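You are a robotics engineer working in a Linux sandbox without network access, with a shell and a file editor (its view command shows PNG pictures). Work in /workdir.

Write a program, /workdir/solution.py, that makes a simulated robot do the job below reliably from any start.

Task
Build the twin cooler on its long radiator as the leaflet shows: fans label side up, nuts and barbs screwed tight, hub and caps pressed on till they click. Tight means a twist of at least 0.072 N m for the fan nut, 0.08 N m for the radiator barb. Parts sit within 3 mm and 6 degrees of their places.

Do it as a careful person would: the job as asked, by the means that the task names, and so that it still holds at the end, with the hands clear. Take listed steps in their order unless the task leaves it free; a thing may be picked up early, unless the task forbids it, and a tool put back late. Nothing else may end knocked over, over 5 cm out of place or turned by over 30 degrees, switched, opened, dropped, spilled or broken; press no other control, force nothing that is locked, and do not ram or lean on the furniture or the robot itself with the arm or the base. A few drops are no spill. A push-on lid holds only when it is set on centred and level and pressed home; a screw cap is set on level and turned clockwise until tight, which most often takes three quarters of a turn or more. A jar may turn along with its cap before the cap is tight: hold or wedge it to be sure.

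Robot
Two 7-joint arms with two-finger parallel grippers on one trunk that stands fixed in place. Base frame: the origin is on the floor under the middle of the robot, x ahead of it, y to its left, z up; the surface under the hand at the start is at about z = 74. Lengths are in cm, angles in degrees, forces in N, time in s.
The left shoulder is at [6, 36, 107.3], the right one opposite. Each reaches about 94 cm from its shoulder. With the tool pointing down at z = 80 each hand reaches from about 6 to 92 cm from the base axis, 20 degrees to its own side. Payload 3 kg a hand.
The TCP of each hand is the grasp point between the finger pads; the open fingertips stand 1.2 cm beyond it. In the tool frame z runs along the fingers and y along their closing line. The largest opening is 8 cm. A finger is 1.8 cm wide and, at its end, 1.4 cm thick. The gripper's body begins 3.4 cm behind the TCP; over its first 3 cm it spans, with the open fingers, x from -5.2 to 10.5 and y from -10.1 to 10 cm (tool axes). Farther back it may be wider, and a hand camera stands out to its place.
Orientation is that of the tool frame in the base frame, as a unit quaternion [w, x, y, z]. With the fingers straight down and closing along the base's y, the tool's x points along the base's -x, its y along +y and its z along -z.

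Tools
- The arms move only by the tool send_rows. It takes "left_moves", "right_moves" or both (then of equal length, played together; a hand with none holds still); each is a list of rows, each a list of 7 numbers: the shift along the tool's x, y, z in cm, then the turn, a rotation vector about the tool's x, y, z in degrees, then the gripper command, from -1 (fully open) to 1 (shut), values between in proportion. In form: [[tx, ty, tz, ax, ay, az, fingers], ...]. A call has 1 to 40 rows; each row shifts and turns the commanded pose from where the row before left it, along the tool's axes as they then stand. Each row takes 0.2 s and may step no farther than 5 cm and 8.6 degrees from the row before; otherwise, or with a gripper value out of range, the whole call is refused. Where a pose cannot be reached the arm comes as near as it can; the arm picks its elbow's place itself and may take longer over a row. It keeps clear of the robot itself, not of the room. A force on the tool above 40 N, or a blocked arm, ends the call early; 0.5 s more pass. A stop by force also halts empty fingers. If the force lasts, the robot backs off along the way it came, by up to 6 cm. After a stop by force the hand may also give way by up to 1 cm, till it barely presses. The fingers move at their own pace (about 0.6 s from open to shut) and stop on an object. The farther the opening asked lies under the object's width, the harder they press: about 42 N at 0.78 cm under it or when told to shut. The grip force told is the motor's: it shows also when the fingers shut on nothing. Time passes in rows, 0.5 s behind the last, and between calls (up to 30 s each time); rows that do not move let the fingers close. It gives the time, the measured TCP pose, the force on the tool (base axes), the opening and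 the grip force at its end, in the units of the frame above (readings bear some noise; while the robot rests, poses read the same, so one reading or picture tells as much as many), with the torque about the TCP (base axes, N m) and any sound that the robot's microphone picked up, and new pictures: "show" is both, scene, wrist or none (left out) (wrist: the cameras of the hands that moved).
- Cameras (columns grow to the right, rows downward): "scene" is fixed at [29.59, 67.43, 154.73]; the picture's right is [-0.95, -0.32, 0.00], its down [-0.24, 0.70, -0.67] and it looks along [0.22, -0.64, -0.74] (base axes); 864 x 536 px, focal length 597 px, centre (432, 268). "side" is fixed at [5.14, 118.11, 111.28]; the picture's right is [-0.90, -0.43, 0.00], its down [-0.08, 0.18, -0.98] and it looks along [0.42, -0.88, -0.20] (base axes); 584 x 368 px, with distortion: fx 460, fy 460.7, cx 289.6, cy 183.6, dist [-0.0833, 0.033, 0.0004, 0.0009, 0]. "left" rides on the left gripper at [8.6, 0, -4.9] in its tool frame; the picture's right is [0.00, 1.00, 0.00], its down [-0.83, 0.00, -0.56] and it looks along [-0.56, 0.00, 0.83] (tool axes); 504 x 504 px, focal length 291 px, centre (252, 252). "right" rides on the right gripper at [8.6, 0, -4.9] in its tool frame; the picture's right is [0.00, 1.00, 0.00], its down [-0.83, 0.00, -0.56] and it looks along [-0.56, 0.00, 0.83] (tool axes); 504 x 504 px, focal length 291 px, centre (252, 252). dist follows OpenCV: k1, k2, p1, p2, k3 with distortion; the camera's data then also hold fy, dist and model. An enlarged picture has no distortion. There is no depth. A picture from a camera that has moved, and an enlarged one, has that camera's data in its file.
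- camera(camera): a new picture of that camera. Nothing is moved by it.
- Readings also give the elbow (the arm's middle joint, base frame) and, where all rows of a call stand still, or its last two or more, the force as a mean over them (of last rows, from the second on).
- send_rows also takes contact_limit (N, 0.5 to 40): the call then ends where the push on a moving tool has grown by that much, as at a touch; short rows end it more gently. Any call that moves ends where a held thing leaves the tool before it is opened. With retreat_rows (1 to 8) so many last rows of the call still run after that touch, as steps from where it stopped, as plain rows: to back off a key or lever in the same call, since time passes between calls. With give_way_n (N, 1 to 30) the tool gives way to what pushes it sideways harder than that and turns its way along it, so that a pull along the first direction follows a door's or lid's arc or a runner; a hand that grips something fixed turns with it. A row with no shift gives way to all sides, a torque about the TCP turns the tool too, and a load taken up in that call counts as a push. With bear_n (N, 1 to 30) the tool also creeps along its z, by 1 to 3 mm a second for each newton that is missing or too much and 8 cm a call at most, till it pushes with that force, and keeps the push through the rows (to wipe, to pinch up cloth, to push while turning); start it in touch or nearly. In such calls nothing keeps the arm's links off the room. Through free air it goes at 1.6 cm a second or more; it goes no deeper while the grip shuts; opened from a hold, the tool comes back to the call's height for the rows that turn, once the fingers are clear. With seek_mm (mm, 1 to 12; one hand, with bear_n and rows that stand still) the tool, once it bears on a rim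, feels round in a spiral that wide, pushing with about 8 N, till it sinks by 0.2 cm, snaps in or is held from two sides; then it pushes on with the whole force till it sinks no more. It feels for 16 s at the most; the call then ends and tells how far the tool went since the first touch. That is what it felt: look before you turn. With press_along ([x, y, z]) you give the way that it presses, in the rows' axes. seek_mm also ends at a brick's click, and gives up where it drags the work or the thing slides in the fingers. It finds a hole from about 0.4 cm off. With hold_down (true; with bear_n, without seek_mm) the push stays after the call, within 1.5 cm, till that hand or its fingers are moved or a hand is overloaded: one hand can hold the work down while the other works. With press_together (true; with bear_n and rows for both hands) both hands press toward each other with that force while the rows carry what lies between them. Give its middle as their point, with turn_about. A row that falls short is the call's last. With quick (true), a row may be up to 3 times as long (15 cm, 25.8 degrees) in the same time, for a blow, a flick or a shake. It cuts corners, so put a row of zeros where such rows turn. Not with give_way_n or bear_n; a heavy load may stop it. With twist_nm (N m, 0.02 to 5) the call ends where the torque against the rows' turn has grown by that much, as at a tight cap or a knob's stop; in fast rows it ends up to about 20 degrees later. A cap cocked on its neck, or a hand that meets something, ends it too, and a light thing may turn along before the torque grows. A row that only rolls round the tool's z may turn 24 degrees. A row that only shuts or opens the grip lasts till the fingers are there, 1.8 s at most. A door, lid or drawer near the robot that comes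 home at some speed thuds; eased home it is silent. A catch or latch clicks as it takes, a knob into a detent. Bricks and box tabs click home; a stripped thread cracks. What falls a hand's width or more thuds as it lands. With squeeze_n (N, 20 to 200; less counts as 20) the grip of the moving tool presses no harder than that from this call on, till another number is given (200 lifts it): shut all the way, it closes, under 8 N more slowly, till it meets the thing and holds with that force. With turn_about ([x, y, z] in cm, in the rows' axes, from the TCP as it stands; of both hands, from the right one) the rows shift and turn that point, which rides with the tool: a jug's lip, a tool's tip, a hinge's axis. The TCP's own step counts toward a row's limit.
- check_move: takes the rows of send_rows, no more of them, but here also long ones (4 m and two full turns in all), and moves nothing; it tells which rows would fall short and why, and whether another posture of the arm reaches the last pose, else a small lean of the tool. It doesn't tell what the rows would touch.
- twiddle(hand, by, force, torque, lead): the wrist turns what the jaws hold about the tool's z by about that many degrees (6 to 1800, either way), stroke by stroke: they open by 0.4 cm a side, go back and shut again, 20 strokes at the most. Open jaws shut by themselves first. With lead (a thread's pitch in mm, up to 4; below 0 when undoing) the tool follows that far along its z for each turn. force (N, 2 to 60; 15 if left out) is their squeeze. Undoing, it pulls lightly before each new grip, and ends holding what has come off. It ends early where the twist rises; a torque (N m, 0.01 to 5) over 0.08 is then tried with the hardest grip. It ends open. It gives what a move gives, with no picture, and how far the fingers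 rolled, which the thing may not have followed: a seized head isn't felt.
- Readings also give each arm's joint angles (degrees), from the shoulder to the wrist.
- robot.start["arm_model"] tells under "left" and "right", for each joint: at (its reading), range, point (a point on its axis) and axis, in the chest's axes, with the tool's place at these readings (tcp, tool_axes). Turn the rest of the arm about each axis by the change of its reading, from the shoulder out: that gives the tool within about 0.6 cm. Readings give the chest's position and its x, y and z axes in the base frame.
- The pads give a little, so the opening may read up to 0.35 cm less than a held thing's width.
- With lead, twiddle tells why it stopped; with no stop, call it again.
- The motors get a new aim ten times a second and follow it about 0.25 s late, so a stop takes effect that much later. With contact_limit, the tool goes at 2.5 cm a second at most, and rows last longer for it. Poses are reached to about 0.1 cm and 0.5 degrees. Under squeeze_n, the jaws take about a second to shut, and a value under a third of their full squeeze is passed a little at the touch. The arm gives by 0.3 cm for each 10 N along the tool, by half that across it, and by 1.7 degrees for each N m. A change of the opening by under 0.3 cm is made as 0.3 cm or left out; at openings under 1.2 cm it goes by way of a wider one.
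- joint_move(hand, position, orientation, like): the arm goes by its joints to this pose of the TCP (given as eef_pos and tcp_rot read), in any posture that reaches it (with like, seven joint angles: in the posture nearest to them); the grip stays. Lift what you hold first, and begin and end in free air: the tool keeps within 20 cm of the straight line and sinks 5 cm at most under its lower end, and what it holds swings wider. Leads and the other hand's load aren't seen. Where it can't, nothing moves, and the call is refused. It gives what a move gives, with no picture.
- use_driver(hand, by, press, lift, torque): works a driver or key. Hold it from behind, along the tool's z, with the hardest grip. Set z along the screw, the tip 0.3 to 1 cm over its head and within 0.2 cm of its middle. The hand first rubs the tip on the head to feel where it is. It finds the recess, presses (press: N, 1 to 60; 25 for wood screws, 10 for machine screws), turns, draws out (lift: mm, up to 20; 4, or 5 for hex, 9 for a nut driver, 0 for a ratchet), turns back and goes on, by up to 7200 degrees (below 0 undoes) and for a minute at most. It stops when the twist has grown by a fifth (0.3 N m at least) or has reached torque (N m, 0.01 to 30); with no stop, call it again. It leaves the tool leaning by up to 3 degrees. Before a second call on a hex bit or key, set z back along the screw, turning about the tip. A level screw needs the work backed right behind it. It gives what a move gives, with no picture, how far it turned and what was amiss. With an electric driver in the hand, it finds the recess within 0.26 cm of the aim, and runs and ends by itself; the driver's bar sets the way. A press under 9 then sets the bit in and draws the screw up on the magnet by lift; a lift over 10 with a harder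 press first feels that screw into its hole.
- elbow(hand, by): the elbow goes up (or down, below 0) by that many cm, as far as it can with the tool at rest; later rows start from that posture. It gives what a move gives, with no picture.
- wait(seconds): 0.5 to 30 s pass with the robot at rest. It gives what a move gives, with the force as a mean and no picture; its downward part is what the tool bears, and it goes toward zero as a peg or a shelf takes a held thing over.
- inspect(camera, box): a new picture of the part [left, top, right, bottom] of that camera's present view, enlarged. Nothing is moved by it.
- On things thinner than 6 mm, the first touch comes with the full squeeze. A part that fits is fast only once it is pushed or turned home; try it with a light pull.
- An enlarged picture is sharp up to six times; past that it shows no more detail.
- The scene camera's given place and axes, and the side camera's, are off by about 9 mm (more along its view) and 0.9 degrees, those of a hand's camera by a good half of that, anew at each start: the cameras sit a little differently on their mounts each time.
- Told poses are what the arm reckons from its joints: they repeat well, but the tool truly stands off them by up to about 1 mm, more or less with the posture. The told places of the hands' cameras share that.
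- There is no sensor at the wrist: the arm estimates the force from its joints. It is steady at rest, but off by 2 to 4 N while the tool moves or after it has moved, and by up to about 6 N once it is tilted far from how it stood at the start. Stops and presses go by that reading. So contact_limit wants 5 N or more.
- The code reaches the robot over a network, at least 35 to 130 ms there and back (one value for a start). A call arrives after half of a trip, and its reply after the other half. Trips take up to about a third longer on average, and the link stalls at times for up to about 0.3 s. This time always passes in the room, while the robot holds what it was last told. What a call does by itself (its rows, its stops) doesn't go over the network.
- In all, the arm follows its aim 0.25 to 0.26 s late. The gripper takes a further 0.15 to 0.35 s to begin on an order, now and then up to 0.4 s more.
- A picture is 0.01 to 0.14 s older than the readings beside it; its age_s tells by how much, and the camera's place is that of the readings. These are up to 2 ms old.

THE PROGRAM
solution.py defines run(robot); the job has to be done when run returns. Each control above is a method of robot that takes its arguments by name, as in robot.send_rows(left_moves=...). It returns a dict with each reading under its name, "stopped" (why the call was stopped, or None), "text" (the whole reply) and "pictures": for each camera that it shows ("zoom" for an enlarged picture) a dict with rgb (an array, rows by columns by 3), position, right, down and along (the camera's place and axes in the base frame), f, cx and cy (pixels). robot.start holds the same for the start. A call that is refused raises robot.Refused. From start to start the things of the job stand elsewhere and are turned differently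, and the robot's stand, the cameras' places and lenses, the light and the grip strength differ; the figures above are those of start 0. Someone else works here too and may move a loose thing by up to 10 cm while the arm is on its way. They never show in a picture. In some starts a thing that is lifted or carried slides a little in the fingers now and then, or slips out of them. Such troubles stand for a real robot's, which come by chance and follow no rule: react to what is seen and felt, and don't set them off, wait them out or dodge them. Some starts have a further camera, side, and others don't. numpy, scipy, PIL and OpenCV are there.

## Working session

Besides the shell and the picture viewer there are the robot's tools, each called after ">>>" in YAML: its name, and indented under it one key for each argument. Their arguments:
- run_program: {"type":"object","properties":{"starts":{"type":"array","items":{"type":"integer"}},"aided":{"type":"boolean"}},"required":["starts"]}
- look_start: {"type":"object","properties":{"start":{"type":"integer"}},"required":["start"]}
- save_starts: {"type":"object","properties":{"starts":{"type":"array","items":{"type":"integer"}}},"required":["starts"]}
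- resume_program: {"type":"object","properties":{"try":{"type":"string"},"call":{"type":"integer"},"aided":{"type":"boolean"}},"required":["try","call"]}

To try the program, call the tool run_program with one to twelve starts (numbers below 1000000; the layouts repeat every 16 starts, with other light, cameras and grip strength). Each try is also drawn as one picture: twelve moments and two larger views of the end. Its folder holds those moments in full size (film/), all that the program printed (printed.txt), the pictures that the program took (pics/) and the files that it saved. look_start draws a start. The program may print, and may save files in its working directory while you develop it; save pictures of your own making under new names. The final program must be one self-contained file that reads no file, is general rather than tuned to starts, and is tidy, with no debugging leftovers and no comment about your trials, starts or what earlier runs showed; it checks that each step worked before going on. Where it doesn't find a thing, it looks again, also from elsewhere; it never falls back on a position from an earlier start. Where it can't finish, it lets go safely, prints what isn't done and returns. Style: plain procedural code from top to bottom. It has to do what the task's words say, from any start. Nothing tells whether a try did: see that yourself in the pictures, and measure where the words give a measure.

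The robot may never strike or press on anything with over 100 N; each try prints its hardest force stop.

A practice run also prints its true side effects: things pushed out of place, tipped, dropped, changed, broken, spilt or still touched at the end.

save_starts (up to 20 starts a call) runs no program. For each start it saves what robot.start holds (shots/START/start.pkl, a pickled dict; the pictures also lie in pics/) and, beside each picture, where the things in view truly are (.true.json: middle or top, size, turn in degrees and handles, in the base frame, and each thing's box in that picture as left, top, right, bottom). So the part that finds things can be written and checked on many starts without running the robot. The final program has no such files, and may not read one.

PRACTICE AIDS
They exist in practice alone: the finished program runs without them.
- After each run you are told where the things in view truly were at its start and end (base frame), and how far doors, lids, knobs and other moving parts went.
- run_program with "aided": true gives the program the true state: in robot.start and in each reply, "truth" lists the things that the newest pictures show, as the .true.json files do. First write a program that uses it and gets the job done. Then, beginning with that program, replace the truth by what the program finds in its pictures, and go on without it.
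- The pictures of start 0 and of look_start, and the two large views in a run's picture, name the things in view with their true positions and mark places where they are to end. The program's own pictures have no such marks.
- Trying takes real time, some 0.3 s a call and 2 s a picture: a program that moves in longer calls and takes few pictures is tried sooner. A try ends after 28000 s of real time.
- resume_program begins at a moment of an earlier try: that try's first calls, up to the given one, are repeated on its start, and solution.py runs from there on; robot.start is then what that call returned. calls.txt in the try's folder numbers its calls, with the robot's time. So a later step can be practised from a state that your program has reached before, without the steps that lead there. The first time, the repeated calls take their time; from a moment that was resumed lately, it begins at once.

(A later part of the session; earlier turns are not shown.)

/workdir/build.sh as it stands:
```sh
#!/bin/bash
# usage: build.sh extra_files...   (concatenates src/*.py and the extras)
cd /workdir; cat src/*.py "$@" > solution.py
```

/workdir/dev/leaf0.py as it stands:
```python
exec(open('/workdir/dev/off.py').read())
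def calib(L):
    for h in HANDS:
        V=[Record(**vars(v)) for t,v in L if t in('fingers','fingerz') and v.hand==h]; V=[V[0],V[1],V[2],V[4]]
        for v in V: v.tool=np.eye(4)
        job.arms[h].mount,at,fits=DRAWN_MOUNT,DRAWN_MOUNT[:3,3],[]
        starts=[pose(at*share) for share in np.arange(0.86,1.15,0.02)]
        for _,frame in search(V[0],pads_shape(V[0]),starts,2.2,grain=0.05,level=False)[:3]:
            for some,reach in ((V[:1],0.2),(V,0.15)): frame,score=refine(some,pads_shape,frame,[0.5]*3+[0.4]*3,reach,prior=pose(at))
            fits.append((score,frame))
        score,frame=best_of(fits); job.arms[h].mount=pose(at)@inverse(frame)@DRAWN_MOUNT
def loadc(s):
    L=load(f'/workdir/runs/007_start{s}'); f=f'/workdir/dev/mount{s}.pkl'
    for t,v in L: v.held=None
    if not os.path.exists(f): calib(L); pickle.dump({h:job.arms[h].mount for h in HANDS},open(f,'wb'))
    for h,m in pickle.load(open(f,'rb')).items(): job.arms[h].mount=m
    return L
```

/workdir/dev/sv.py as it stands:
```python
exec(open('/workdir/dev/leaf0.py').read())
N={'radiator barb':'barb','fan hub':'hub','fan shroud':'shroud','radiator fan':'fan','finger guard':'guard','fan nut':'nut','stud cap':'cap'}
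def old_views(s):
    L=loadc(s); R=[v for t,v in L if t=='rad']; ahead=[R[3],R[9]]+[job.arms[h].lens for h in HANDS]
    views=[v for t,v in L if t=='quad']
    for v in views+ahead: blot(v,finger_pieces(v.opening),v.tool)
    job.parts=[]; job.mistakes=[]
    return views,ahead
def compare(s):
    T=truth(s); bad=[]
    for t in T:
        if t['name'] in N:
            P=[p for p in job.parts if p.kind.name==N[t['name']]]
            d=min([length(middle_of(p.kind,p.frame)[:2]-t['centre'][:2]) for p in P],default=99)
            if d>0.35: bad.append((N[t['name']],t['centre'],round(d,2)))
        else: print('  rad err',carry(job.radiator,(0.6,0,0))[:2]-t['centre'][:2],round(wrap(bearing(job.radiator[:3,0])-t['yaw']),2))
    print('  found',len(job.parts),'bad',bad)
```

```bash
cd /workdir && cat src/h_handle.py src/i_fit.py dev/x_common.py
```

```text
# ---------------------------------------------------------------- taking and setting down

PAD_OUTLINE = np.array([(x * side, 0, z) for x, z in ((0.9, -0.5), (0.9, 1.0), (0.72, 1.2)) for side in (-1, 1)])
TILT_RANGE = (-31, 47)


def grip_choice(stance, span, cost, use, room=1.0):
    """use: "fit" if the part can be fitted from this grip, "turn" if stood up, "shift" if only moved."""
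    return Record(stance=np.array(stance, float), span=span, width=span + room, cost=cost, use=use)


def pinch(point, yaw, tilt, lowest, roll=0.0):
    """The stance that has the pads' middle over a point and their lowest corner at a height."""
    frame = tool_pose((0, 0, 0, yaw, tilt, roll))
    x, y, _ = point - carry(frame, (0, 0, 0.4))
    return np.array([x, y, lowest - carry(frame, PAD_OUTLINE)[:, 2].min(), yaw, tilt, roll])


def standing_grips(kind, frame):
    """Grips on a part that stands upright or nearly so."""
    if kind is SHROUD:
        spots = [(heading(side) * 5.65, side + flip) for side in range(0, 360, 90) for flip in (90, 270)]
    else:
        turns = {"fan": range(0, 360, 90), "guard": DIAGONALS, "hub": (90, 270)}.get(kind.name, range(0, 360, 15))
        spots = [(np.zeros(3), turn) for turn in turns]
    choices = []
    for point, turn in spots:
        for tilt in (0, 12, -12, 24, -24, 36):
            stance = stance_of(frame @ tool_pose(pinch(point, turn, tilt, kind.foot)), 0)
            choices.append(grip_choice(stance, kind.span, abs(tilt) / 20, "shift" if tilt else "fit", 1.15 if kind is SHROUD else 1))
    return choices


def lying_grips(kind, frame):
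    """Grips on a small part that lies on its side or stands on its head."""
    axis, choices, on_head = frame[:3, 2], [], lean(frame) > 150
    waist, middle = carry(frame, (0, 0, kind.waist)), middle_of(kind, frame)
    floor = max(TABLE, carry(frame, kind.hull)[:, 2].min() if on_head else waist[2] - kind.radius)
    if kind is HUB:
        sides, span = [frame[:3, 1], -frame[:3, 1]], 4.4
    else:
        sides, span = [heading(bearing(axis) + turn) for turn in (range(0, 360, 30) if on_head else (90, 270))], kind.span
    for side in sides:
        for tilt in (*TILT_RANGE, TILT_RANGE[0] + 6, TILT_RANGE[1] - 6):
            for gap in (0.12, 0.3, 0.5):
                stance = pinch(middle, bearing(side) - 90, tilt, floor + gap, np.degrees(np.arcsin(side[2])))
                tool = tool_pose(stance)
                if not on_head:
                    stance[:3] += (kind.heel - ((carry(tool, PAD_OUTLINE) - frame[:3, 3]) @ axis).min()) * axis
                if (on_head or tool[:3, 2] @ axis < -0.2) and gap < kind.radius - 0.2:
                    choices.append(grip_choice(stance, span, 2 * gap + 0.5 * (tilt not in TILT_RANGE), "turn"))
    for turn in (0, 90, 180, 270) if not on_head else ():
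        endwise = turn % 180 > 0
        for skew in (0, -12, 12, -24, 24):
            for tilt in (0, 15, -15, 30, -30, 45):
                for gap in (0.12, 0.3, 0.5):
                    stance = pinch(middle if endwise else waist, bearing(sides[0]) - 90 + turn + skew, tilt, floor + gap)
                    if kind is HUB and not endwise:
                        stance[:3] += 0.5 * axis
                    cost = abs(tilt) / 30 + abs(skew) / 8 + 2 * gap + 0.7 * (endwise and kind is not HUB)
                    if gap < kind.radius - 0.2 and (abs(skew) < 20 or kind is not HUB):
                        choices.append(grip_choice(stance, kind.height if endwise else span, cost, "shift", 1 + abs(skew) / 24))
    return choices


def grips(hand, kind, frame, floor, uses):
    """The grips of some uses that are in reach and clear, the best first."""
    choices = standing_grips(kind, frame) if lean(frame) < 40 else lying_grips(kind, frame) if kind.period != 90 else []
    choices = [choice for choice in choices if choice.use in uses]
    for width in {choice.width for choice in choices}:
        some = [choice for choice in choices if choice.width == width]
        stances = unwound(hand, [choice.stance for choice in some])
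        costs = strain(hand, stances, width, floor)
        good = np.isfinite(costs)
        costs[good] += 0.3 * strain(hand, [cruising(hand, stance) for stance in stances[good]], width, floor)
        for choice, stance, cost in zip(some, stances, costs):
            snags = sum(hand == other and apart(stance, spot) < 0.6 for other, spot in job.snags)
            choice.hand, choice.stance, choice.cost = hand, stance, choice.cost + cost + 3 * snags
    return sorted((choice for choice in choices if np.isfinite(choice.cost)), key=lambda choice: choice.cost)


def apart(stance, other):
    return length((stance - other) * [1, 1, 1, 0.05, 0.05, 0])


def best_grip(kind, frame, floor, fitters, favourite=None):
    """The grip that brings a part to its seat soonest, or None. Its steps: how often the part is set down before."""
    upright, choices = lean(frame) < 40, []
    for uses in (["fit", "turn"], ["shift"]):
        for hand in HANDS:
            for choice in grips(hand, kind, frame, floor, uses)[:1]:
                ready = choice.use == "fit" and hand in fitters
                choice.steps = 0 if ready else 1 + (choice.use == "shift" and not upright) + (lean(frame) > 150)
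                choice.cost += 4 * choice.steps + 0.7 * (hand not in fitters) - (hand == favourite)
                choices.append(choice)
        if choices and min(choice.cost - 4 * choice.steps for choice in choices) < 3:
            break
    return min(choices, key=lambda choice: choice.cost, default=None)


def take(part, views, choice):
    """Grips a part that was just studied, and lifts it."""
    hand, kind = choice.hand, part.kind
    arm = job.arms[hand]
    job.snags.append((hand, choice.stance))
    travel(hand, raised(choice.stance, np.ptp(carry(part.frame, kind.hull)[:, 2]) + 1.8), choice.width + 1.5)
    view = look(hand) if kind.period == 90 else zoom_on(hand, part)
    _, frame = fit_loose([*views, view], part, part.frame, 0.2)
    frame, score = refine([view], kind.form, frame, [0.03, 0.03, 0.02, 0.05, 0.05, 0.5], 0.1, lambda view: things_in(view, part))
    trace("hover", choice.use, choice.stance, score, six(inverse(part.frame) @ frame), view=view, form=kind.form, frame=frame)
    if score < 0.7 * kind.least:
        lose(part)
    shift = middle_of(kind, frame) - middle_of(kind, part.frame)
    stance, part.frame = choice.stance + [*shift, 0, 0, 0], frame
    glide(hand, raised(stance, kind.radius + 0.6 if kind.period != 90 else 1.4), width=choice.width)
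    move(hand, stance, contact_limit=7)
    if tool_now(hand)[2, 3] > stance[2] + 0.3:
        part.sure = False
        raise Setback(f"the fingers did not get down beside the {kind.name}")
    set_fingers(hand, 0)
    trace("shut", opening(hand), choice.span, tool_now(hand)[:3, 3] - stance[:3])
    if not max(0.08, choice.span - 0.45) < opening(hand) < choice.span + 0.5:
        set_fingers(hand, choice.width)
        raise Setback(f"the {kind.name} was not gripped")
    tool = look(hand).tool
    part.grip, part.frame, arm.held, arm.held_width = inverse(tool) @ frame, None, part, opening(hand)
    centre_in_grip(part, choice)
    feel_grip(hand, 0.08)
    glide(hand, raised(arm.stance, 1.5))
    job.snags.pop()


def centre_in_grip(part, choice):
    """Allows for the closing fingers pushing the part to their middle."""
    if part.kind is SHROUD:
        part.grip[1, 3] = np.sign(part.grip[1, 3]) * 5.83
    else:
        part.grip[1, 3] -= middle_of(part.kind, part.grip)[1]


def let_go(hand, room=1.0):
    arm = job.arms[hand]
    part = arm.held
    part.frame, part.sure, arm.held = tool_now(hand) @ part.grip, False, None
    set_fingers(hand, max(1.3, opening(hand) + room))
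    glide(hand, raised(arm.stance, part.kind.height + 1.5))


def rest_attitudes(hand, stand_up):
    """The tool's tilts and rolls that bring the held part near to standing, or else to lying level."""
    tool, part = tool_now(hand), job.arms[hand].held
    axis = (tool @ part.grip)[:3, 2]
    goal = UP if stand_up or axis[2] > 0.75 else unit(axis * [1, 1, 0])
    if axis @ goal < -0.8:
        return [(TILT_RANGE[int(job.arms[hand].stance[4] < 0)] * share, 0) for share in (1, 0.85)]
    tilt, roll = stance_of(pose(turn=Rotation.align_vectors(goal, axis)[0].as_rotvec(degrees=True)) @ tool, 0)[4:]
    return sorted({(np.clip(tilt, TILT_RANGE[0] + ease, TILT_RANGE[1] - ease), roll) for ease in (0, 4, 8)},
                  key=lambda attitude: abs(attitude[0] - tilt))


def rest_stances(hand, tilt, roll, fitters, floor):
    """Stances that set the held part on a free spot of the table, and their costs."""
    arm = job.arms[hand]
    kind, grip = arm.held.kind, arm.held.grip
    spots = corners(np.arange(24, 76, 2.0), np.arange(-60, 52, 2.0), (TABLE,))
    room = cv2.distanceTransform((floor.bare < TABLE + 0.05).astype(np.uint8), cv2.DIST_L2, 5)[cells(spots)] * CELL
    reach = [length((spots - job.arms[other].model.point[0] - job.chest)[:, :2]) for other in fitters or HANDS]
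    costs = np.maximum(0, np.abs(np.array(reach) - 54) - 12).min(0) / 5 + length(spots - arm.stance[:3]) / 25
    costs += np.maximum(0, kind.radius + 4 - room) / 2
    costs[~on_table(spots, kind.radius + 4.5) | (room < kind.radius + 0.8)] = np.inf
    order = [index for index in np.argsort(costs)[:130] if np.isfinite(costs[index])]
    stances, totals = [np.zeros((0, 6))], [np.zeros(0)]
    for yaw in range(0, 360, 20):
        frame = tool_pose((0, 0, 0, yaw, tilt, roll)) @ grip
        offset = np.array([*middle_of(kind, frame)[:2], carry(frame, kind.hull)[:, 2].min()])
        footprint = carry(frame, kind.skin) - offset
        clear = [index for index in order if floor.wide[cells(spots[index] + footprint)].max() < TABLE + 0.05]
        stances.append(unwound(hand, np.column_stack([spots[clear] - offset, np.tile([yaw, tilt, roll], (len(clear), 1))])))
        totals.append(costs[clear] + np.abs(stances[-1][:, 3] - arm.stance[3]) / 150)
    stances, totals = np.vstack(stances), np.concatenate(totals)
    return stances, totals + strain(hand, stances, opening(hand) + 1.2, floor)


def resting_place(hand, fitters, stand_up):
    """The stance that sets the held part down where it can best be taken again."""
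    part, floor, found = job.arms[hand].held, ground(), []
    for rank, (tilt, roll) in enumerate(rest_attitudes(hand, stand_up)):
        stances, costs = rest_stances(hand, tilt, roll, fitters, floor)
        for _ in range(14):
            if not np.isfinite(costs).any():
                break
            stance, cost = stances[costs.argmin()], costs.min()
            costs += 1.5 * np.exp(-np.square(apart(stances * [0.2, 0.2, 0, 0.3, 0, 0], stance * [0.2, 0.2, 0, 0.3, 0, 0])))
            if np.isfinite(strain(hand, [cruising(hand, stance)], opening(hand), floor)[0]):
                frame = set_level(part.kind, tool_pose(stance) @ part.grip)[0]
                then = best_grip(part.kind, frame, floor, fitters)
                found.append((cost + rank + (then.cost if then else 30), stance))
                if then and then.cost < 1.5 + 4.5 * (lean(frame) > 40):
                    return min(found, key=lambda place: place[0])[1]
    if not found:
        raise Setback(f"there is no room to set the {part.kind.name} down")
    return min(found, key=lambda place: place[0])[1]


def put_down(hand, fitters, stand_up=False):
    part = job.arms[hand].held
    stance = resting_place(hand, fitters, stand_up)
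    travel(hand, raised(stance, 1.8))
    feel_grip(hand)
    stance = raised(stance, TABLE - 0.04 - carry(tool_pose(stance) @ part.grip, part.kind.hull)[:, 2].min())
    reply = move(hand, stance, contact_limit=6)
    trace("set", stance, bool(reply["stopped"]), reply[hand + "_ft_force"], lean(tool_now(hand) @ part.grip))
    check_hold(hand)
    let_go(hand, 1.4)
    part.frame = set_level(part.kind, part.frame)[0]


def fetch(kind, seat):
    """Gets a part of a kind into a hand that can fit it on a seat, standing it up or handing it over on the way."""
    for _ in range(8):
        if job.stale:
            survey()
        fitters = hands_for(kind, seat)
        loose = [part for part in job.parts if part.kind is kind and part.seat is None and part.frame is not None]
        if not loose or not fitters:
            job.stale = True
            raise Setback(f"no loose {kind.name} was found" if fitters else f"the {kind.name}'s place is out of reach")
        choices = [best_grip(kind, part.frame, ground(part), fitters) for part in loose]
        costs = [(choice.cost if choice else 20 + 20 * part.sure) + length((part.frame - job.radiator @ seat)[:3, 3]) / 25
                 for part, choice in zip(loose, choices)]
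        part, choice = loose[np.argmin(costs)], choices[np.argmin(costs)]
        hand = choice.hand if choice else min(HANDS, key=lambda hand: viewpoint(hand, part.frame[:3, 3], 16)[1])
        views = study(hand, part)
        choice = best_grip(kind, part.frame, ground(part), fitters, hand)
        trace("plan", kind.name, fitters, hand, choice and (choice.hand, choice.use, choice.steps, round(choice.cost, 2)))
        if choice is None and all(other.sure for other in loose):
            raise Setback(f"no {kind.name} can be gripped")
        if choice is not None and choice.hand == hand:
            take(part, views, choice)
            if choice.steps == 0:
                return hand
            put_down(hand, fitters, choice.use == "turn")
    raise Setback(f"the {kind.name} could not be got ready")


# ---------------------------------------------------------------- fitting the parts

def seatings(hand, kind, seat, grip):
    """The ways round in which a held part can go on its seat, the best first, each with its stance.

    arc: how far the hand can turn clockwise from there."""
    turns = np.arange(0, 360, kind.period or 10)
    seats = [seat @ flat(0, 0, 0, turn) for turn in turns]
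    stances = unwound(hand, [stance_of(job.radiator @ way @ inverse(grip), 0) for way in seats])
    floor, width = ground(), kind.span + 1.0
    costs = strain(hand, stances, width, floor)
    arcs = np.array([10 * np.argmin(np.append(np.isfinite(np.roll(costs[::-1], index + 1)), False)) - 10 for index in range(len(turns))])
    costs += 0.3 * strain(hand, stances + [0, 0, CRUISE - TABLE - seat[2, 3], 0, 0, 0], width, floor)
    if kind in (BARB, NUT):
        costs += np.where(arcs < 30, np.inf, np.maximum(0, 130 - arcs) / 25)
    if kind is FAN:
        costs += 2 * np.abs(np.sin(np.radians(stances[:, 3] - bearing(job.radiator[:3, 0]))))
    return [Record(seat=seats[index], stance=stances[index], arc=arcs[index])
            for index in np.argsort(costs) if np.isfinite(costs[index])]


def hands_for(kind, seat):
    """The hands that can fit a part on a seat."""
    grip = inverse(tool_pose(standing_grips(kind, np.eye(4))[0].stance))
    return [hand for hand in HANDS if seatings(hand, kind, seat, grip)]


def seat_stance(hand, seat):
    arm = job.arms[hand]
    return stance_of(job.radiator @ seat @ inverse(arm.held.grip), arm.stance[3])


def above_seat(hand, seat):
    """How high the held part is over its seat."""
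    return (tool_now(hand) @ job.arms[hand].held.grip)[2, 3] - (job.radiator @ seat)[2, 3]


def approach(hand, seat):
    """Brings the held part high over its seat, following the radiator if that was moved. Returns the way round."""
    part = job.arms[hand].held
    for _ in range(3):
        ways = seatings(hand, part.kind, seat, part.grip)
        if not ways:
            break
        travel(hand, raised(cruising(hand, ways[0].stance), 1.0))
        feel_grip(hand)
        if measure_radiator(hand, seat):
            return ways[0]
        find_radiator()
    raise Setback(f"the {part.kind.name} could not be brought over its place")


def line_up(hand, seat, height):
    """Lowers the held part to a height over its seat and measures both again. Returns the stance that seats it."""
    glide(hand, raised(seat_stance(hand, seat), height), contact_limit=12)
    feel_grip(hand)
    if not measure_radiator(hand, seat):
        raise Setback("the radiator is not where it was")
    stance = seat_stance(hand, seat)
    glide(hand, raised(stance, height - 0.5))
    return stance


def slide_on(hand, way):
    """Lowers a shroud, fan or guard over the studs."""
    clear = STUD_TOP - way.seat[2, 3]
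    for _ in range(5):
        stance = line_up(hand, way.seat, clear + 0.9)
        reply = move(hand, raised(stance, -0.4), contact_limit=9)
        check_hold(hand)
        report(reply, hand, "slide", above_seat(hand, way.seat))
        if above_seat(hand, way.seat) < 0.3:
            return
    raise Setback("the holes did not find the studs")


def screw_on(hand, way):
    kind = job.arms[hand].held.kind
    stance = line_up(hand, way.seat, 1.7)
    checkpoint("screw", way=way, stance=stance, hand=hand)
    raise SystemExit


def press_on(hand, way):
    stance = line_up(hand, way.seat, 1.7)
    checkpoint("press", way=way, stance=stance, hand=hand)
    raise SystemExit


def fit(kind, seat, skill):
    hand = fetch(kind, seat)
    part = job.arms[hand].held
    way = approach(hand, seat)
    trace("way", hand, way.stance, way.arc)
    skill(hand, way)
    let_go(hand)
    part.seat = way.seat
    trace("fitted", kind.name, view=look(hand), form=kind.form, frame=place_of(part))


# ---------------------------------------------------------------- the job

STEPS = ((BARB, screw_on, [flat(*at, 3.22) for at in PORTS]),
         (HUB, press_on, [flat(-13.5, 0, 3.0)]),
         (SHROUD, slide_on, [flat(x, 0, 3.0) for x in (-6, 6)]),
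         (FAN, slide_on, [flat(x, 0, 4.0) for x in (-6, 6)]),
         (GUARD, slide_on, [flat(x, 0, 6.5) for x in (-6, 6)]),
         (NUT, screw_on, [flat(*at, 6.65) for at in OUTER_STUDS]),
         (CAP, press_on, [flat(*at, 6.65) for at in INNER_STUDS]))


def filled(kind, seat):
    return any(part.kind is kind and part.seat is not None and length((part.seat - seat)[:3, 3]) < 0.1 for part in job.parts)


def recover():
    """Frees both hands after a setback."""
    for hand in HANDS:
        arm = job.arms[hand]
        try:
            check_hold(hand)
            if not arm.parked:
                move(hand, cruising(hand, arm.stance), contact_limit=15)
            if arm.held is not None:
                put_down(hand, [])
        except Setback as setback:
            print(setback)


def build():
    for kind, skill, seats in STEPS:
        for seat in seats:
            for _ in range(6):
                if filled(kind, seat):
                    break
                try:
                    checkpoint("fit")
                    fit(kind, seat, skill)
                except Setback as setback:
                    trace("SETBACK", setback)
                    recover()
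            if not filled(kind, seat):
                return


def run(robot):
    wake(robot)
    build()
    for hand in HANDS:
        park(hand)
import pickle, time, os
np.set_printoptions(precision=3, suppress=True, linewidth=170)
NCALL=[0]; NPIC=[0]
_call=call
def call(control,**a):
    NCALL[0]+=1
    return _call(control,**a)
KINDS_={k.name:k for k in (RADIATOR,BARB,HUB,SHROUD,FAN,GUARD,NUT,CAP)}
class _P(pickle.Pickler):
    def persistent_id(self,o): return next((n for n,k in KINDS_.items() if o is k),None)
class _U(pickle.Unpickler):
    def persistent_load(self,n): return KINDS_[n]
def checkpoint(name,**more):
    job.more=more
    with open(f'state_{NCALL[0]:04d}.pkl','wb') as f: _P(f).dump((NCALL[0],{k:v for k,v in vars(job).items() if k!='robot'}))
    trace('checkpoint',name)
def restore(robot,run,n):
    import glob
    NCALL[0],st=_U(open(glob.glob(f'/workdir/runs/{run}*/state_{n:04d}.pkl')[0],'rb')).load(); vars(job).update(st); job.robot=robot
def keep_log(views,ahead):
    pack=lambda V:[{**{k:x for k,x in vars(v).items() if k not in('free','tones','held')},'rgb':cv2.imencode('.png',v.rgb)[1]} for v in V]
    pickle.dump((pack(views),pack(ahead),{h:a.mount for h,a in job.arms.items()}),open(f'survey_{NCALL[0]:04d}.pkl','wb'))
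def six(F): return np.r_[F[:3,3],turn_of(F)]
def trace(*a,view=None,form=None,frame=None,but=None):
    print(f'[{NCALL[0]}]',*[round(float(x),3) if isinstance(x,(float,np.floating)) else x for x in a],flush=True)
    if view is not None:
        im=(255*(view.rgb/255.)**0.7).astype(np.uint8)
        if frame is not None:
            for p in outline(view,form,frame,things_in(view,but) if but is not None else fingers_in(view),spacing=8).pixels: cv2.circle(im,tuple(np.round(p*16).astype(int).tolist()),13,(0,255,0),-1,cv2.LINE_AA,4)
        cv2.putText(im,f'{NCALL[0]} {a[0]}',(3,16),0,0.6,(255,0,255),2)
        NPIC[0]+=1; cv2.imwrite(f'v{NCALL[0]:04d}_{NPIC[0]%10}{a[0]}.jpg',im[...,::-1])
def report(r,hand,*a): trace(*a,(r['stopped'] or '')[:70],'tcp',tool_now(hand)[:3,3],'F',np.array(r[hand+'_ft_force']),'w',opening(hand),[l for l in r['text'].split('\n') if 'sound' in l.lower() or 'click' in l.lower()])
```

```bash
cd /workdir && cat src/c_fit.py dev/off.py dev/m.py /tmp/t.py; ls dev runs pics | head -100
```

```text
# ---------------------------------------------------------------- fitting a shape to the edges in pictures

def solid(points, sign=0, paint=0):
    """A convex piece. sign: which way the picture's value steps outward over its outline, None for no outline.

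    Pieces of the same paint show no edge against each other."""
    hull = ConvexHull(points)
    return Record(points=hull.points[hull.vertices], planes=np.unique(hull.equations.round(4), axis=0),
                  sign=sign, paint=paint)


def hoop(radius, z, at=(0, 0), count=32):
    angles = np.linspace(0, 2 * np.pi, count, endpoint=False)
    return np.column_stack([at[0] + radius * np.cos(angles), at[1] + radius * np.sin(angles), np.full(count, z)])


def barrel(profile, at=(0, 0), count=32, **looks):
    """A turned piece from (radius, height) pairs."""
    return solid(np.vstack([hoop(radius, z, at, count) for radius, z in profile]), **looks)


def corners(xs, ys, zs):
    return np.array([(x, y, z) for x in xs for y in ys for z in zs], float)


def block(xs, ys, zs, rounding=0.0, **looks):
    """A box with all its edges rounded."""
    inner = [(low + rounding, high - rounding) for low, high in (xs, ys, zs)]
    bulges = unit(corners(*[(-1, 0, 1)] * 3)) * rounding
    return solid((corners(*inner)[:, None] + bulges).reshape(-1, 3), **looks)


def skin(piece, spacing):
    """Points spread over the surface of a convex piece."""
    points = [piece.points]
    for a, b, c in piece.points[ConvexHull(piece.points).simplices]:
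        count = int(max(length(np.array([a - b, b - c, c - a]))) / spacing) + 1
        u, v = np.nonzero(np.tri(count + 1)[::-1])
        points.append(a + np.outer(u, b - a) / count + np.outer(v, c - a) / count)
    points = np.vstack(points)
    return points[np.unique(np.round(points / (0.7 * spacing)), axis=0, return_index=True)[1]]


def line_mark(start, end, across, sign=0):
    """A straight edge on a surface; the picture's value steps by sign toward across."""
    return Record(points=np.array([start, end], float), across=np.array([across, across], float), sign=sign, girth=0)


def ring_mark(radius, z, at=(0, 0), sign=0):
    points = hoop(radius, z, at, 72)
    points = np.vstack([points, points[:1]])
    return Record(points=points, across=unit(points - [*at, z]), sign=sign, girth=0)


def wire(mark, girth):
    """The two sides of a round wire that runs along a mark."""
    return [Record(points=mark.points, across=side * mark.across, sign=0, girth=girth) for side in (1, -1)]


def shape(solids, marks=(), tone="light"):
    points = np.vstack([item.points for item in [*solids, *marks]])
    return Record(solids=solids, marks=marks, tone=tone, points=points, middle=(points.min(0) + points.max(0)) / 2)


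def toned(view, tone):
    """The picture as one value a pixel, and the level against which a step in it counts."""
    tones = vars(view).setdefault("tones", {})
    if tone not in tones:
        red, green, blue = cv2.split(cv2.GaussianBlur(view.rgb.astype(np.float32), (0, 0), 0.9))
        light = (red + green + blue) / 3
        value = {"light": light, "red": red - 1.12 * green, "yellow": red - 1.3 * blue}[tone]
        tones[tone] = value, cv2.GaussianBlur(light, (0, 0), 3) + 15
    return tones[tone]


def sample(image, pixels):
    pixels = pixels.astype(np.float32)
    grid = pixels.reshape(len(pixels), -1, 2)
    return cv2.remap(image, grid, None, cv2.INTER_LINEAR, borderMode=cv2.BORDER_REPLICATE).reshape(pixels.shape[:-1])


def first_hits(piece, eye, points):
    """How far along the sight lines to the points (1 at the point) they enter a piece."""
    gaps = piece.planes[:, :3] @ eye + piece.planes[:, 3]
    rates = (points - eye) @ piece.planes[:, :3].T
    reach = -gaps / np.where(np.abs(rates) < 1e-9, 1e-9, rates)
    enter = np.where(rates < 0, reach, 0).max(1)
    return np.where(enter < np.where(rates >= 0, reach, np.inf).min(1), enter, np.inf)


def spaced(view, frame, points, spacing):
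    """Evenly spaced spots on a line through points: segment numbers and shares of the segments."""
    pixels, depths = project(view, carry(frame, points))
    spans = np.where(np.minimum(depths[1:], depths[:-1]) > 1, length(np.diff(pixels, axis=0)), 0)
    ends = np.cumsum(spans)
    count = min(int(ends[-1] / spacing + 0.5), 400)
    along = (np.arange(count) + 0.5) * ends[-1] / max(count, 1)
    which = np.searchsorted(ends, along)
    share = 1 - (ends[which] - along) / np.maximum(spans[which], 1e-9)
    share = share * depths[which] / (share * depths[which] + (1 - share) * depths[which + 1])
    spots = points[which] + share[:, None] * (points[which + 1] - points[which])
    return spots, which, unit(pixels[which + 1] - pixels[which]) @ np.array([[0, -1], [1, 0]])


def outline(view, form, frame, screens=(), spacing=5.0):
    """The visible edges of a shape at a pose: points, pixels, normals and signs. screens: (pieces, pose) in the way."""
    camera = camera_of(view)
    spots, normals, signs, owners = [np.zeros((0, 3))], [np.zeros((0, 2))], [], []
    for number, piece in enumerate(form.solids):
        if piece.sign is not None:
            pixels, depths = project(view, carry(frame, piece.points))
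            ahead = np.flatnonzero(depths > 1)
            if len(ahead) > 3:
                order = ahead[cv2.convexHull(pixels[ahead].astype(np.float32), returnPoints=False)[:, 0]]
                found, _, outward = spaced(view, frame, piece.points[np.append(order, order[0])], spacing)
                spots.append(found)
                normals.append(outward)
                signs += [piece.sign] * len(found)
                owners += [number] * len(found)
    for mark in form.marks:
        found, which, across = spaced(view, frame, mark.points, spacing)
        step = project(view, carry(frame, found + 0.05 * mark.across[which]))[0] - project(view, carry(frame, found))[0]
        normals.append(across * np.where((across * step).sum(1) < 0, -1, 1)[:, None])
        spots.append(found + mark.girth * normals[-1] @ camera[:3, :2].T @ frame[:3, :3])
        signs += [mark.sign] * len(found)
        owners += [-1] * len(found)
    points, normals, signs, owners = carry(frame, np.vstack(spots)), np.vstack(normals), np.array(signs), np.array(owners)
    pixels, depths = project(view, points)
    keep = ((pixels > 4) & (pixels < view.rgb.shape[0] - 5)).all(1)
    beside = points + (normals @ camera[:3, :2].T) * (np.where(owners < 0, 0, 2.5) * depths / view.f)[:, None]
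    paints = np.array([piece.paint for piece in form.solids] + [-1])
    for group, (pieces, place) in enumerate([(form.solids, frame), *screens]):
        back = inverse(place)
        eye, local = carry(back, camera[:3, 3]), carry(back, beside)
        for number, piece in enumerate(pieces):
            box = project(view, carry(place, piece.points))[0]
            near = np.flatnonzero(keep & ((pixels > box.min(0) - 3) & (pixels < box.max(0) + 3)).all(1)
                                  & ((owners != number) | (group > 0)))
            if len(near):
                blends = (paints[owners[near]] == piece.paint) & (group == 0)
                keep[near] = first_hits(piece, eye, local[near]) >= np.where(blends, 1e9, 1 - 0.15 / depths[near])
    return Record(points=points[keep], pixels=pixels[keep], normals=normals[keep], signs=signs[keep],
                  depths=depths[keep], owners=owners[keep])


def firmness(steps):
    """Maps a relative step in the picture to 0..1, so that strong clutter does not outvote a faint edge."""
    steps = np.maximum(steps - 0.004, 0)
    return steps / (steps + 0.02)


def edges_near(view, tone, edge, reach):
    """For each point of an outline: the offsets of the best steps along its normal, and their firmness."""
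    value, level = toned(view, tone)
    offsets = np.arange(-reach - 2, reach + 3)
    along = edge.normals @ np.array([[0, 1], [-1, 0]])
    spots = (edge.pixels[:, None, None] + offsets[:, None, None] * edge.normals[:, None, None]
             + np.array([-2, 0, 2])[:, None] * along[:, None, None])
    profile = sample(value, spots).mean(2)
    steps = (profile[:, 2:] - profile[:, :-2]) / 2
    steps = np.where(edge.signs[:, None] == 0, np.abs(steps), steps * edge.signs[:, None])
    before, here, after = steps[:, :-2], steps[:, 1:-1], steps[:, 2:]
    strength = np.where((here >= before) & (here > after), here / sample(level, spots[:, 2:-2, 1]), 0)
    shift = np.clip(0.5 * (before - after) / np.minimum(before - 2 * here + after, -1e-6), -1, 1)
    best = np.argsort(-strength, axis=1)[:, :5]
    strength = np.take_along_axis(strength, best, 1)
    weights = firmness(strength) * np.sqrt(np.maximum(strength, 0) / np.maximum(strength[:, :1], 1e-6))
    return np.take_along_axis(offsets[2:-2] + shift, best, 1), weights


def refine(views, form, frame, spread, reach=0.3, screens=lambda view: (), prior=None):
    """Moves a pose till the shape's edges lie on those of the views. Returns it with a score from 0 to 1.

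    spread: how far the pose may be from the prior along and about the base axes.
    form is a shape, or a function that gives the shape for a view."""
    prior = frame if prior is None else prior
    stiffness = 1 / np.square(np.multiply(spread, [1, 1, 1] + [np.pi / 180] * 3))
    for width in (reach, reach / 2.5, reach / 6, 0):
        rows, offsets, weights, scales, shares = [], [], [], [], []
        for view in views:
            seen = form(view) if callable(form) else form
            edge = outline(view, seen, frame, screens(view))
            if len(edge.points) < 8:
                continue
            scale = view.f / edge.depths
            found = edges_near(view, seen.tone, edge, int(np.clip(width * np.median(scale), 4, 60)))
            inward = -(edge.normals * (edge.pixels - view.centre)).sum(1) / view.f
            pull = (np.column_stack([edge.normals, inward]) * scale[:, None]) @ camera_of(view)[:3, :3].T
            rows.append(np.hstack([pull, np.cross(edge.points - frame[:3, 3], pull)]))
            offsets.append(found[0])
            weights.append(found[1])
            scales.append(scale)
            shares.append(np.full(len(scale), min(1, 60 / len(scale))))
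        if not rows:
            return frame, 0.0
        rows, offsets, weights, scales, shares = (np.concatenate(v) for v in (rows, offsets, weights, scales, shares))
        drift = np.r_[frame[:3, 3] - prior[:3, 3], np.radians(turn_of(frame @ inverse(prior)))]
        change = np.zeros(6)
        for narrowing in (0.7, 0.7, 0.55, 0.45, 0.35, 0.3, 0.25):
            blur = np.maximum(width * narrowing * scales, 0.6 + 0.006 * scales)[:, None]
            match = weights * np.exp(-0.5 * np.square((offsets - (rows @ change)[:, None]) / blur))
            trust = match / (match.sum(1, keepdims=True) + 0.15) * (shares / np.square(0.3 + 0.25 * blur[:, 0]))[:, None]
            change = np.linalg.solve((rows.T * trust.sum(1)) @ rows + np.diag(stiffness),
                                     rows.T @ (trust * offsets).sum(1) - stiffness * drift)
        frame = pose(frame[:3, 3] + change[:3], np.degrees(change[3:])) @ pose(-frame[:3, 3]) @ frame
    return frame, float(np.average(match.max(1), weights=shares))


def search(view, form, frames, reach, screens=(), grain=0.06, level=True):
    """Slides each pose's outline over the picture; returns (score, pose) pairs, the best first.

    The poses shift level, or else across the line of sight. grain is the finest detail that counts."""
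    depth = project(view, carry(frames[0], form.middle))[1]
    shrink = min(1.0, depth / view.f / grain)
    value, base = (cv2.resize(image, None, fx=shrink, fy=shrink, interpolation=cv2.INTER_AREA)
                   for image in toned(view, form.tone))
    value = cv2.GaussianBlur(value, (0, 0), 0.8)
    radius = int(reach * view.f / depth * shrink) + 1
    down, right = (np.pad(steps / base, radius + 1) for steps in np.gradient(value))
    shifts = np.arange(-radius, radius + 1)
    results = []
    for frame in frames:
        edge = outline(view, form, frame, screens, spacing=2.5 / shrink)
        if len(edge.points) < 8:
            continue
        every = slice(None, None, len(edge.points) // 250 + 1)
        u, v = np.round((edge.pixels[every] + 0.5) * shrink + radius + 0.5).astype(int).T[:, :, None, None]
        nu, nv = edge.normals[every].astype(np.float32).T[:, :, None, None]
        du, dv = right[v + shifts[:, None], u + shifts], down[v + shifts[:, None], u + shifts]
        steps, signs = du * nu + dv * nv, edge.signs[every][:, None, None]
        steps = np.where(signs == 0, np.abs(steps), steps * signs) - np.abs(du * nv - dv * nu)
        scores = firmness(0.5 * steps).mean(0)
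        row, column = np.unravel_index(scores.argmax(), scores.shape)
        middle = edge.points.mean(0)
        pixel, distance = project(view, middle)
        pixel = pixel + np.array([shifts[column], shifts[row]]) / shrink
        there = on_level(view, pixel, middle[2]) if level else camera_of(view)[:3, 3] + ray(view, pixel) * distance
        results.append((float(scores.max()), pose(there - middle) @ frame))
    return sorted(results, key=lambda result: -result[0])


"""offline helpers"""
import sys, glob, pickle, json, numpy as np, cv2, time
from PIL import Image
np.set_printoptions(precision=2, suppress=True, linewidth=170)
exec(''.join(open(f).read() for f in sorted(glob.glob('/workdir/src/*.py'))))
class Fake: pass
def load(run):
    s=int(run.split('start')[-1]); r=Fake(); r.start=pickle.load(open(f'/workdir/shots/{s%16}/start.pkl','rb')); wake(r)
    L=[(t,Record(**v)) for t,v in pickle.load(open(run+'/log.pkl','rb'))]
    return L
def truth(s):
    T={}
    for c in ('scene','left','right','side'):
        for t in json.load(open(f'/workdir/shots/{s%16}/pics/000_{c}.true.json'))['things']: T[(t['name'],*t['centre'])]=t
    return list(T.values())
def sheet(ims,name='/workdir/pics/a.png',n=3,size=None,gamma=1):
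    ims=[cv2.resize(i,size,interpolation=cv2.INTER_AREA) if size else i for i in ims]
    ims=[(255*(i/255.)**gamma).astype(np.uint8) for i in ims]
    while len(ims)%n: ims.append(np.zeros_like(ims[0]))
    Image.fromarray(np.vstack([np.hstack(ims[i:i+n]) for i in range(0,len(ims),n)])).save(name)
def load_old(run):
    s=int(run.split('start')[-1]); r=Fake(); r.start=pickle.load(open(f'/workdir/shots/{s%16}/start.pkl','rb')); wake(r)
    out=[]
    for e in pickle.load(open(run+'/log.pkl','rb')):
        v=view_from(e['h'],e['pic']); v.opening=e['width']; out.append((e['tag'],v))
    return out
def draw(view,form,frame,screens=(),im=None,col=(0,255,0),gamma=0.7,scale=1,spacing=4):
    if im is None:
        im=(255*(view.rgb/255.)**gamma).astype(np.uint8)
        if scale!=1: im=cv2.resize(im,None,fx=scale,fy=scale,interpolation=cv2.INTER_CUBIC)
    e=outline(view,form(view) if callable(form) else form,frame,screens,spacing=spacing)
    for p,n,s in zip(e.pixels,e.normals,e.signs):
        q=(p+0.5)*scale-0.5
        cv2.circle(im,tuple(np.round(q*16).astype(int).tolist()),12,col if s==0 else ((255,0,0) if s>0 else (0,160,255)),-1,cv2.LINE_AA,4)
    return im
def rect(view,frame,xs,ys,z,res=40,gamma=0.6,grid=1):
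    X,Y=np.meshgrid(np.arange(xs[0],xs[1],1/res)+.5/res,np.arange(ys[1],ys[0],-1/res)-.5/res)
    px,_=project(view,carry(frame,np.dstack([X,Y,np.full_like(X,z)])))
    im=cv2.remap(view.rgb,px.astype(np.float32),None,cv2.INTER_CUBIC); im=(255*(im/255.)**gamma).astype(np.uint8)
    if grid:
        for x in np.arange(np.ceil(xs[0]/grid)*grid,xs[1],grid):
            for y in np.arange(np.ceil(ys[0]/grid)*grid,ys[1],grid):
                cv2.drawMarker(im,(int((x-xs[0])*res),int((ys[1]-y)*res)),(0,255,0) if abs(x*y)>1e-6 else (255,0,255),cv2.MARKER_CROSS,5,1)
    return im
exec(open('/workdir/dev/x_common.py').read())
def pic(run,n):
    f=glob.glob(f'/workdir/runs/{run}*/pics/{n:03d}_*.json')[0]; j=json.load(open(f)); j['rgb']=np.array(Image.open(f[:-4]+'png').convert('RGB')); return j
"""montage of trace pictures: m.py run n1 n2 ... (call numbers or globs)"""
import sys,glob,cv2,numpy as np
run=glob.glob('/workdir/runs/'+sys.argv[1]+'*')[0] if not sys.argv[1].startswith('/') else sys.argv[1]
fs=[f for a in sys.argv[2:] for f in sorted(glob.glob(run+('/v%04d_*.jpg'%int(a) if a.isdigit() else '/'+a)))]
n=min(len(fs),3 if len(fs)<=6 and len(fs)!=4 else 4); S=420 if n<=3 else 340
ims=[cv2.resize(cv2.imread(f),(S,S),interpolation=cv2.INTER_AREA) for f in fs]
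while len(ims)%n: ims.append(np.zeros_like(ims[0]))
cv2.imwrite('/workdir/pics/a.png',np.vstack([np.hstack(ims[i:i+n]) for i in range(0,len(ims),n)])); print(len(fs))
exec(open('/workdir/dev/sv.py').read())
def room(s):
    r=Fake(); r.start=pickle.load(open(f'/workdir/shots/{s%16}/start.pkl','rb')); wake(r)
    job.radiator,job.corner,F,P=pickle.load(open(f'/workdir/dev/room{s}.pkl','rb'))
    if s in (11,13): job.radiator=job.radiator@flat(1.2,0,0,180)
    job.fixtures=[([WALL],F[0]),(LEAFLET.solids,F[1])]+[(STRIPS[int(f[1,3]<job.radiator[1,3])].solids,f) for f in F[2:]]
    job.parts=[Record(kind=KINDS_[n],frame=f,seat=None,grip=None,sure=False) for n,f in P]
for s in (0,1,2,3,7,9,11,12,13):
    room(s); print('start',s); t0=time.time()
    if s==0:
        for h in HANDS: print(postures(h,np.array([aimed(h,np.array([x,y,74]),42,0,t) for x,y,t in STATIONS[h]]+[[40,STATIONS[h][-1][1]+d,113,0,-6,0] for d in (10,-8)]+[[26,44 if h=='left' else -36,110,0,0,0]]))[0])
    for kind,skill,seats in STEPS:
        out=[]
        for seat in seats:
            fitters=hands_for(kind,seat); loose=[p for p in job.parts if p.kind is kind and p.seat is None]
            if not loose: continue
            ch=[best_grip(kind,p.frame,ground(p),fitters) for p in loose]
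            i=np.argmin([(c.cost if c else 99)+length((p.frame-job.radiator@seat)[:3,3])/25 for p,c in zip(loose,ch)]); c=ch[i]
            out.append(''.join(h[0] for h in fitters)+':'+(f'{c.hand[0]}-{c.use}{c.steps}/{c.cost-4*c.steps:.1f}' if c else 'NONE'+str(loose[i].frame[:2,3].round())))
            loose[i].seat=seat
        print('  ',kind.name,*out,end=';')
    print(round(time.time()-t0))
dev:
base0.py
cal0.py
collect1.py
dims.py
leaf0.py
m.py
meas0.py
mount0.pkl
mount1.pkl
mount11.pkl
mount12.pkl
mount13.pkl
mount2.pkl
mount3.pkl
mount7.pkl
mount9.pkl
off.py
padm.py
radm.py
room0.pkl
room1.pkl
room11.pkl
room12.pkl
room13.pkl
room2.pkl
room3.pkl
room7.pkl
room9.pkl
state_cal0.pkl
state_fan0.pkl
state_guard0.pkl
state_over_fan.pkl
state_over_guard.pkl
state_over_shroud.pkl
state_shroud0.pkl
sv.py
x1.py
x2.py
x_common.py

pics:
a.png
b.png
leaflet.png
ov0.png
ov1.png
ov2.png
ov3.png

runs:
002_start0
003_start0
004_start0
005_start0
005_start16
006_start0
007_start0
007_start1
007_start11
007_start12
007_start13
007_start2
007_start3
007_start4
007_start5
007_start7
007_start8
007_start9
008_start0
009_start0
010_start16
011_start32
012_start32
```

View /workdir/start0/pics/000_scene.png

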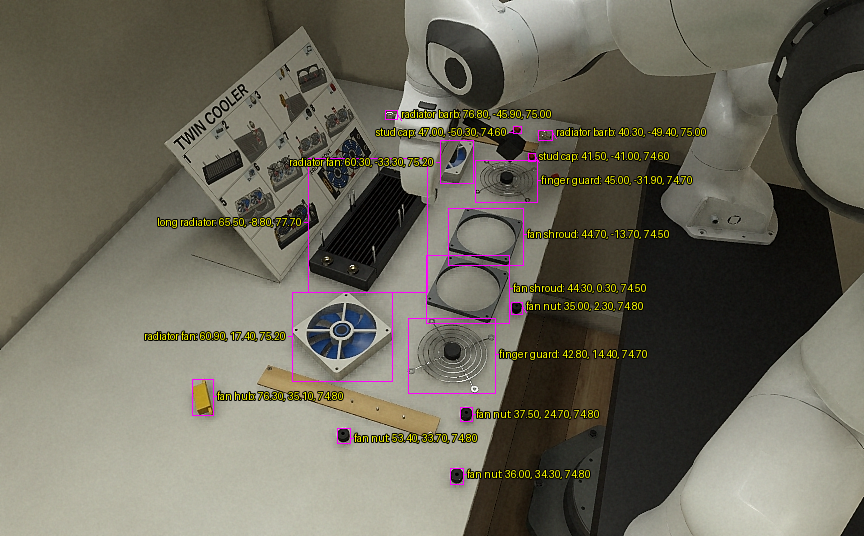

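```bash
cd /workdir && ./build.sh dev/x_common.py && python3 -c "import ast;ast.parse(open('solution.py').read())" && cat dev/sv.py
```

```text
exec(open('/workdir/dev/leaf0.py').read())
N={'radiator barb':'barb','fan hub':'hub','fan shroud':'shroud','radiator fan':'fan','finger guard':'guard','fan nut':'nut','stud cap':'cap'}
def old_views(s):
    L=loadc(s); R=[v for t,v in L if t=='rad']; ahead=[R[3],R[9]]+[job.arms[h].lens for h in HANDS]
    views=[v for t,v in L if t=='quad']
    for v in views+ahead: blot(v,finger_pieces(v.opening),v.tool)
    job.parts=[]; job.mistakes=[]
    return views,ahead
def compare(s):
    T=truth(s); bad=[]
    for t in T:
        if t['name'] in N:
            P=[p for p in job.parts if p.kind.name==N[t['name']]]
            d=min([length(middle_of(p.kind,p.frame)[:2]-t['centre'][:2]) for p in P],default=99)
            if d>0.35: bad.append((N[t['name']],t['centre'],round(d,2)))
        else: print('  rad err',carry(job.radiator,(0.6,0,0))[:2]-t['centre'][:2],round(wrap(bearing(job.radiator[:3,0])-t['yaw']),2))
    print('  found',len(job.parts),'bad',bad)
```

>>> run_program:
  starts: [1]

```text
start 1: the program ran to its end; ended at 190 s after 166 calls; force stops 0; side effects: radiator barb is still touched; picture: runs/013_start1/film.png
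truly, at the start (base frame, cm): long radiator middle [65.4, -13.6, 77.7], turned -91.0 degrees; fan shroud middle [45.1, -7.0, 74.5], turned 93.0 degrees; radiator fan middle [66.2, 12.1, 75.2], turned -90.0 degrees; finger guard middle [50.0, 9.3, 74.7], turned -91.0 degrees; fan shroud middle [50.7, -21.5, 74.5], turned -83.0 degrees; radiator fan middle [64.9, -38.7, 75.2], turned -94.0 degrees; finger guard middle [49.8, -36.8, 74.7], turned -95.0 degrees; radiator barb middle [63.2, -58.0, 75.0], turned -82.0 degrees; radiator barb middle [54.0, -58.2, 75.0], turned -35.0 degrees; fan hub middle [88.1, 19.2, 74.8], turned 16.0 degrees; fan nut middle [65.0, 29.5, 74.8], turned -113.0 degrees; fan nut middle [41.3, 18.9, 74.8], turned -179.0 degrees; fan nut middle [47.7, 28.4, 74.8], turned -170.0 degrees; fan nut middle [75.3, 14.2, 74.8], turned 104.0 degrees; stud cap middle [39.9, -30.6, 74.6], turned 180.0 degrees; stud cap middle [54.8, -53.2, 74.6], turned 169.0 degrees
truly, at the end (base frame, cm): long radiator middle [65.4, -13.6, 77.7], turned -91.0 degrees; fan shroud middle [45.1, -7.0, 74.5], turned 93.0 degrees; radiator fan middle [66.2, 12.1, 75.2], turned -90.0 degrees; finger guard middle [50.0, 9.3, 74.7], turned -91.0 degrees; fan shroud middle [50.7, -21.5, 74.5], turned -83.0 degrees; radiator fan middle [64.9, -38.7, 75.2], turned -94.0 degrees; finger guard middle [49.8, -36.8, 74.7], turned -95.0 degrees; radiator barb middle [61.0, -52.8, 75.0], turned -82.0 degrees; radiator barb middle [62.7, -27.3, 79.8], turned -73.0 degrees; fan hub middle [88.1, 19.2, 74.8], turned 16.0 degrees; fan nut middle [65.0, 29.5, 74.8], turned -113.0 degrees; fan nut middle [41.3, 18.9, 74.8], turned -179.0 degrees; fan nut middle [47.7, 28.4, 74.8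], turned -170.0 degrees; fan nut middle [75.3, 14.2, 74.8], turned 104.0 degrees; stud cap middle [39.9, -30.6, 74.6], turned 180.0 degrees; stud cap middle [43.1, -49.8, 74.6], turned -117.0 degrees
2.85 [-0.04   0.01  -0.075]
[81] grip barb 0.869 [ 0.078 -0.023 -0.024  0.69   0.896  1.325] 89.302
[82] SETBACK there is no room to set the barb down
there is no room to set the barb down
[83] checkpoint fit
[90] ends 0.55 0.338
[90] study barb 0.55 [ 52.924 -57.363  75.038] 90.001
[90] study barb 0.55 [ 52.924 -57.363  75.038] 90.001
[90] plan barb ['right'] right ('right', 'shift', np.int64(2), np.float64(10.73))
[94] hover shift [ 54.253 -57.95   75.895  54.921  45.      0.   ] 0.627 [  0.043  -0.029   0.017   0.041  -0.019 -31.198]
[97] shut 2.76 2.85 [-0.025  0.036 -0.048]
[99] grip barb 0.819 [ 0.015  0.006 -0.006  1.095 -0.069  1.813] 87.925
[104] grip barb 0.567 [-0.367 -0.014  0.242  0.09   0.83  -0.787] 90.519
[105] set [ 46.351 -44.01   76.213   0.     44.929   2.092] False [-0.4, 0.5, 1.7] 90.594
[115] ends 0.529 0.339
[115] study barb 0.529 [ 46.002 -42.478  74.916] 89.997
[115] study barb 0.529 [ 46.002 -42.478  74.916] 89.997
[115] plan barb ['right'] right ('right', 'turn', np.int64(1), np.float64(3.79))
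[119] hover turn [ 46.007 -44.114  75.519  90.142 -31.      0.   ] 0.461 [-0.051 -0.014 -0.021 -0.239 -0.195 -4.627]
[122] shut 1.86 2.0 [-0.027  0.043 -0.032]
[124] grip barb 0.582 [ 0.057  0.004 -0.034  0.612  0.309  0.139] 89.648
[129] grip barb 0.597 [ 0.019  0.    -0.019  0.046 -1.236 -0.042] 12.768
[130] not arrived right stopped in row 1 (right hand): the force on the tool changed by as much as was asked; the commanded pose now lies on the row's line, as far along as the tool got [ 0.093  0.037  0.028  0.1   -0.114 -0.067] [-1.2, 1.5, 3.7] False
[130] set [ 44.398 -55.664  75.701  40.     47.      0.086] True [-1.2, 1.5, 3.7] 12.808
[140] ends 0.387 0.376
[140] study barb 0.387 [ 44.213 -55.746  74.083] 0.08
[140] study barb 0.387 [ 44.213 -55.746  74.083] 0.08
[140] plan barb ['right'] right ('right', 'fit', 0, np.float64(-0.27))
[144] hover fit [ 44.213 -55.743  75.833 -59.931  -0.061  -0.053] 0.55 [-0.003 -0.018 -0.113  0.106  0.001 -4.61 ]
[147] shut 1.82 2.0 [ 0.07   0.025 -0.04 ]
[149] grip barb 0.72 [ 0.012 -0.009 -0.019 -0.188 -0.652 -0.11 ] 0.65
[153] grip barb 0.739 [ 0.005 -0.001 -0.005  0.112 -0.4   -0.148] 0.628
[158] radiator 5 0.615 [-0.081 -0.072  0.066 -0.064  0.234 -0.137] 74.024
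[158] way right [ 62.598 -27.312  78.901 183.226   0.46   -0.338] 120
[160] grip barb 0.732 [ 0.006  0.001 -0.    -0.104  0.225  0.14 ] 0.184
[165] radiator 5 0.667 [ 0.019  0.019 -0.065 -0.031 -0.25  -0.008] 73.959
[166] checkpoint screw
```

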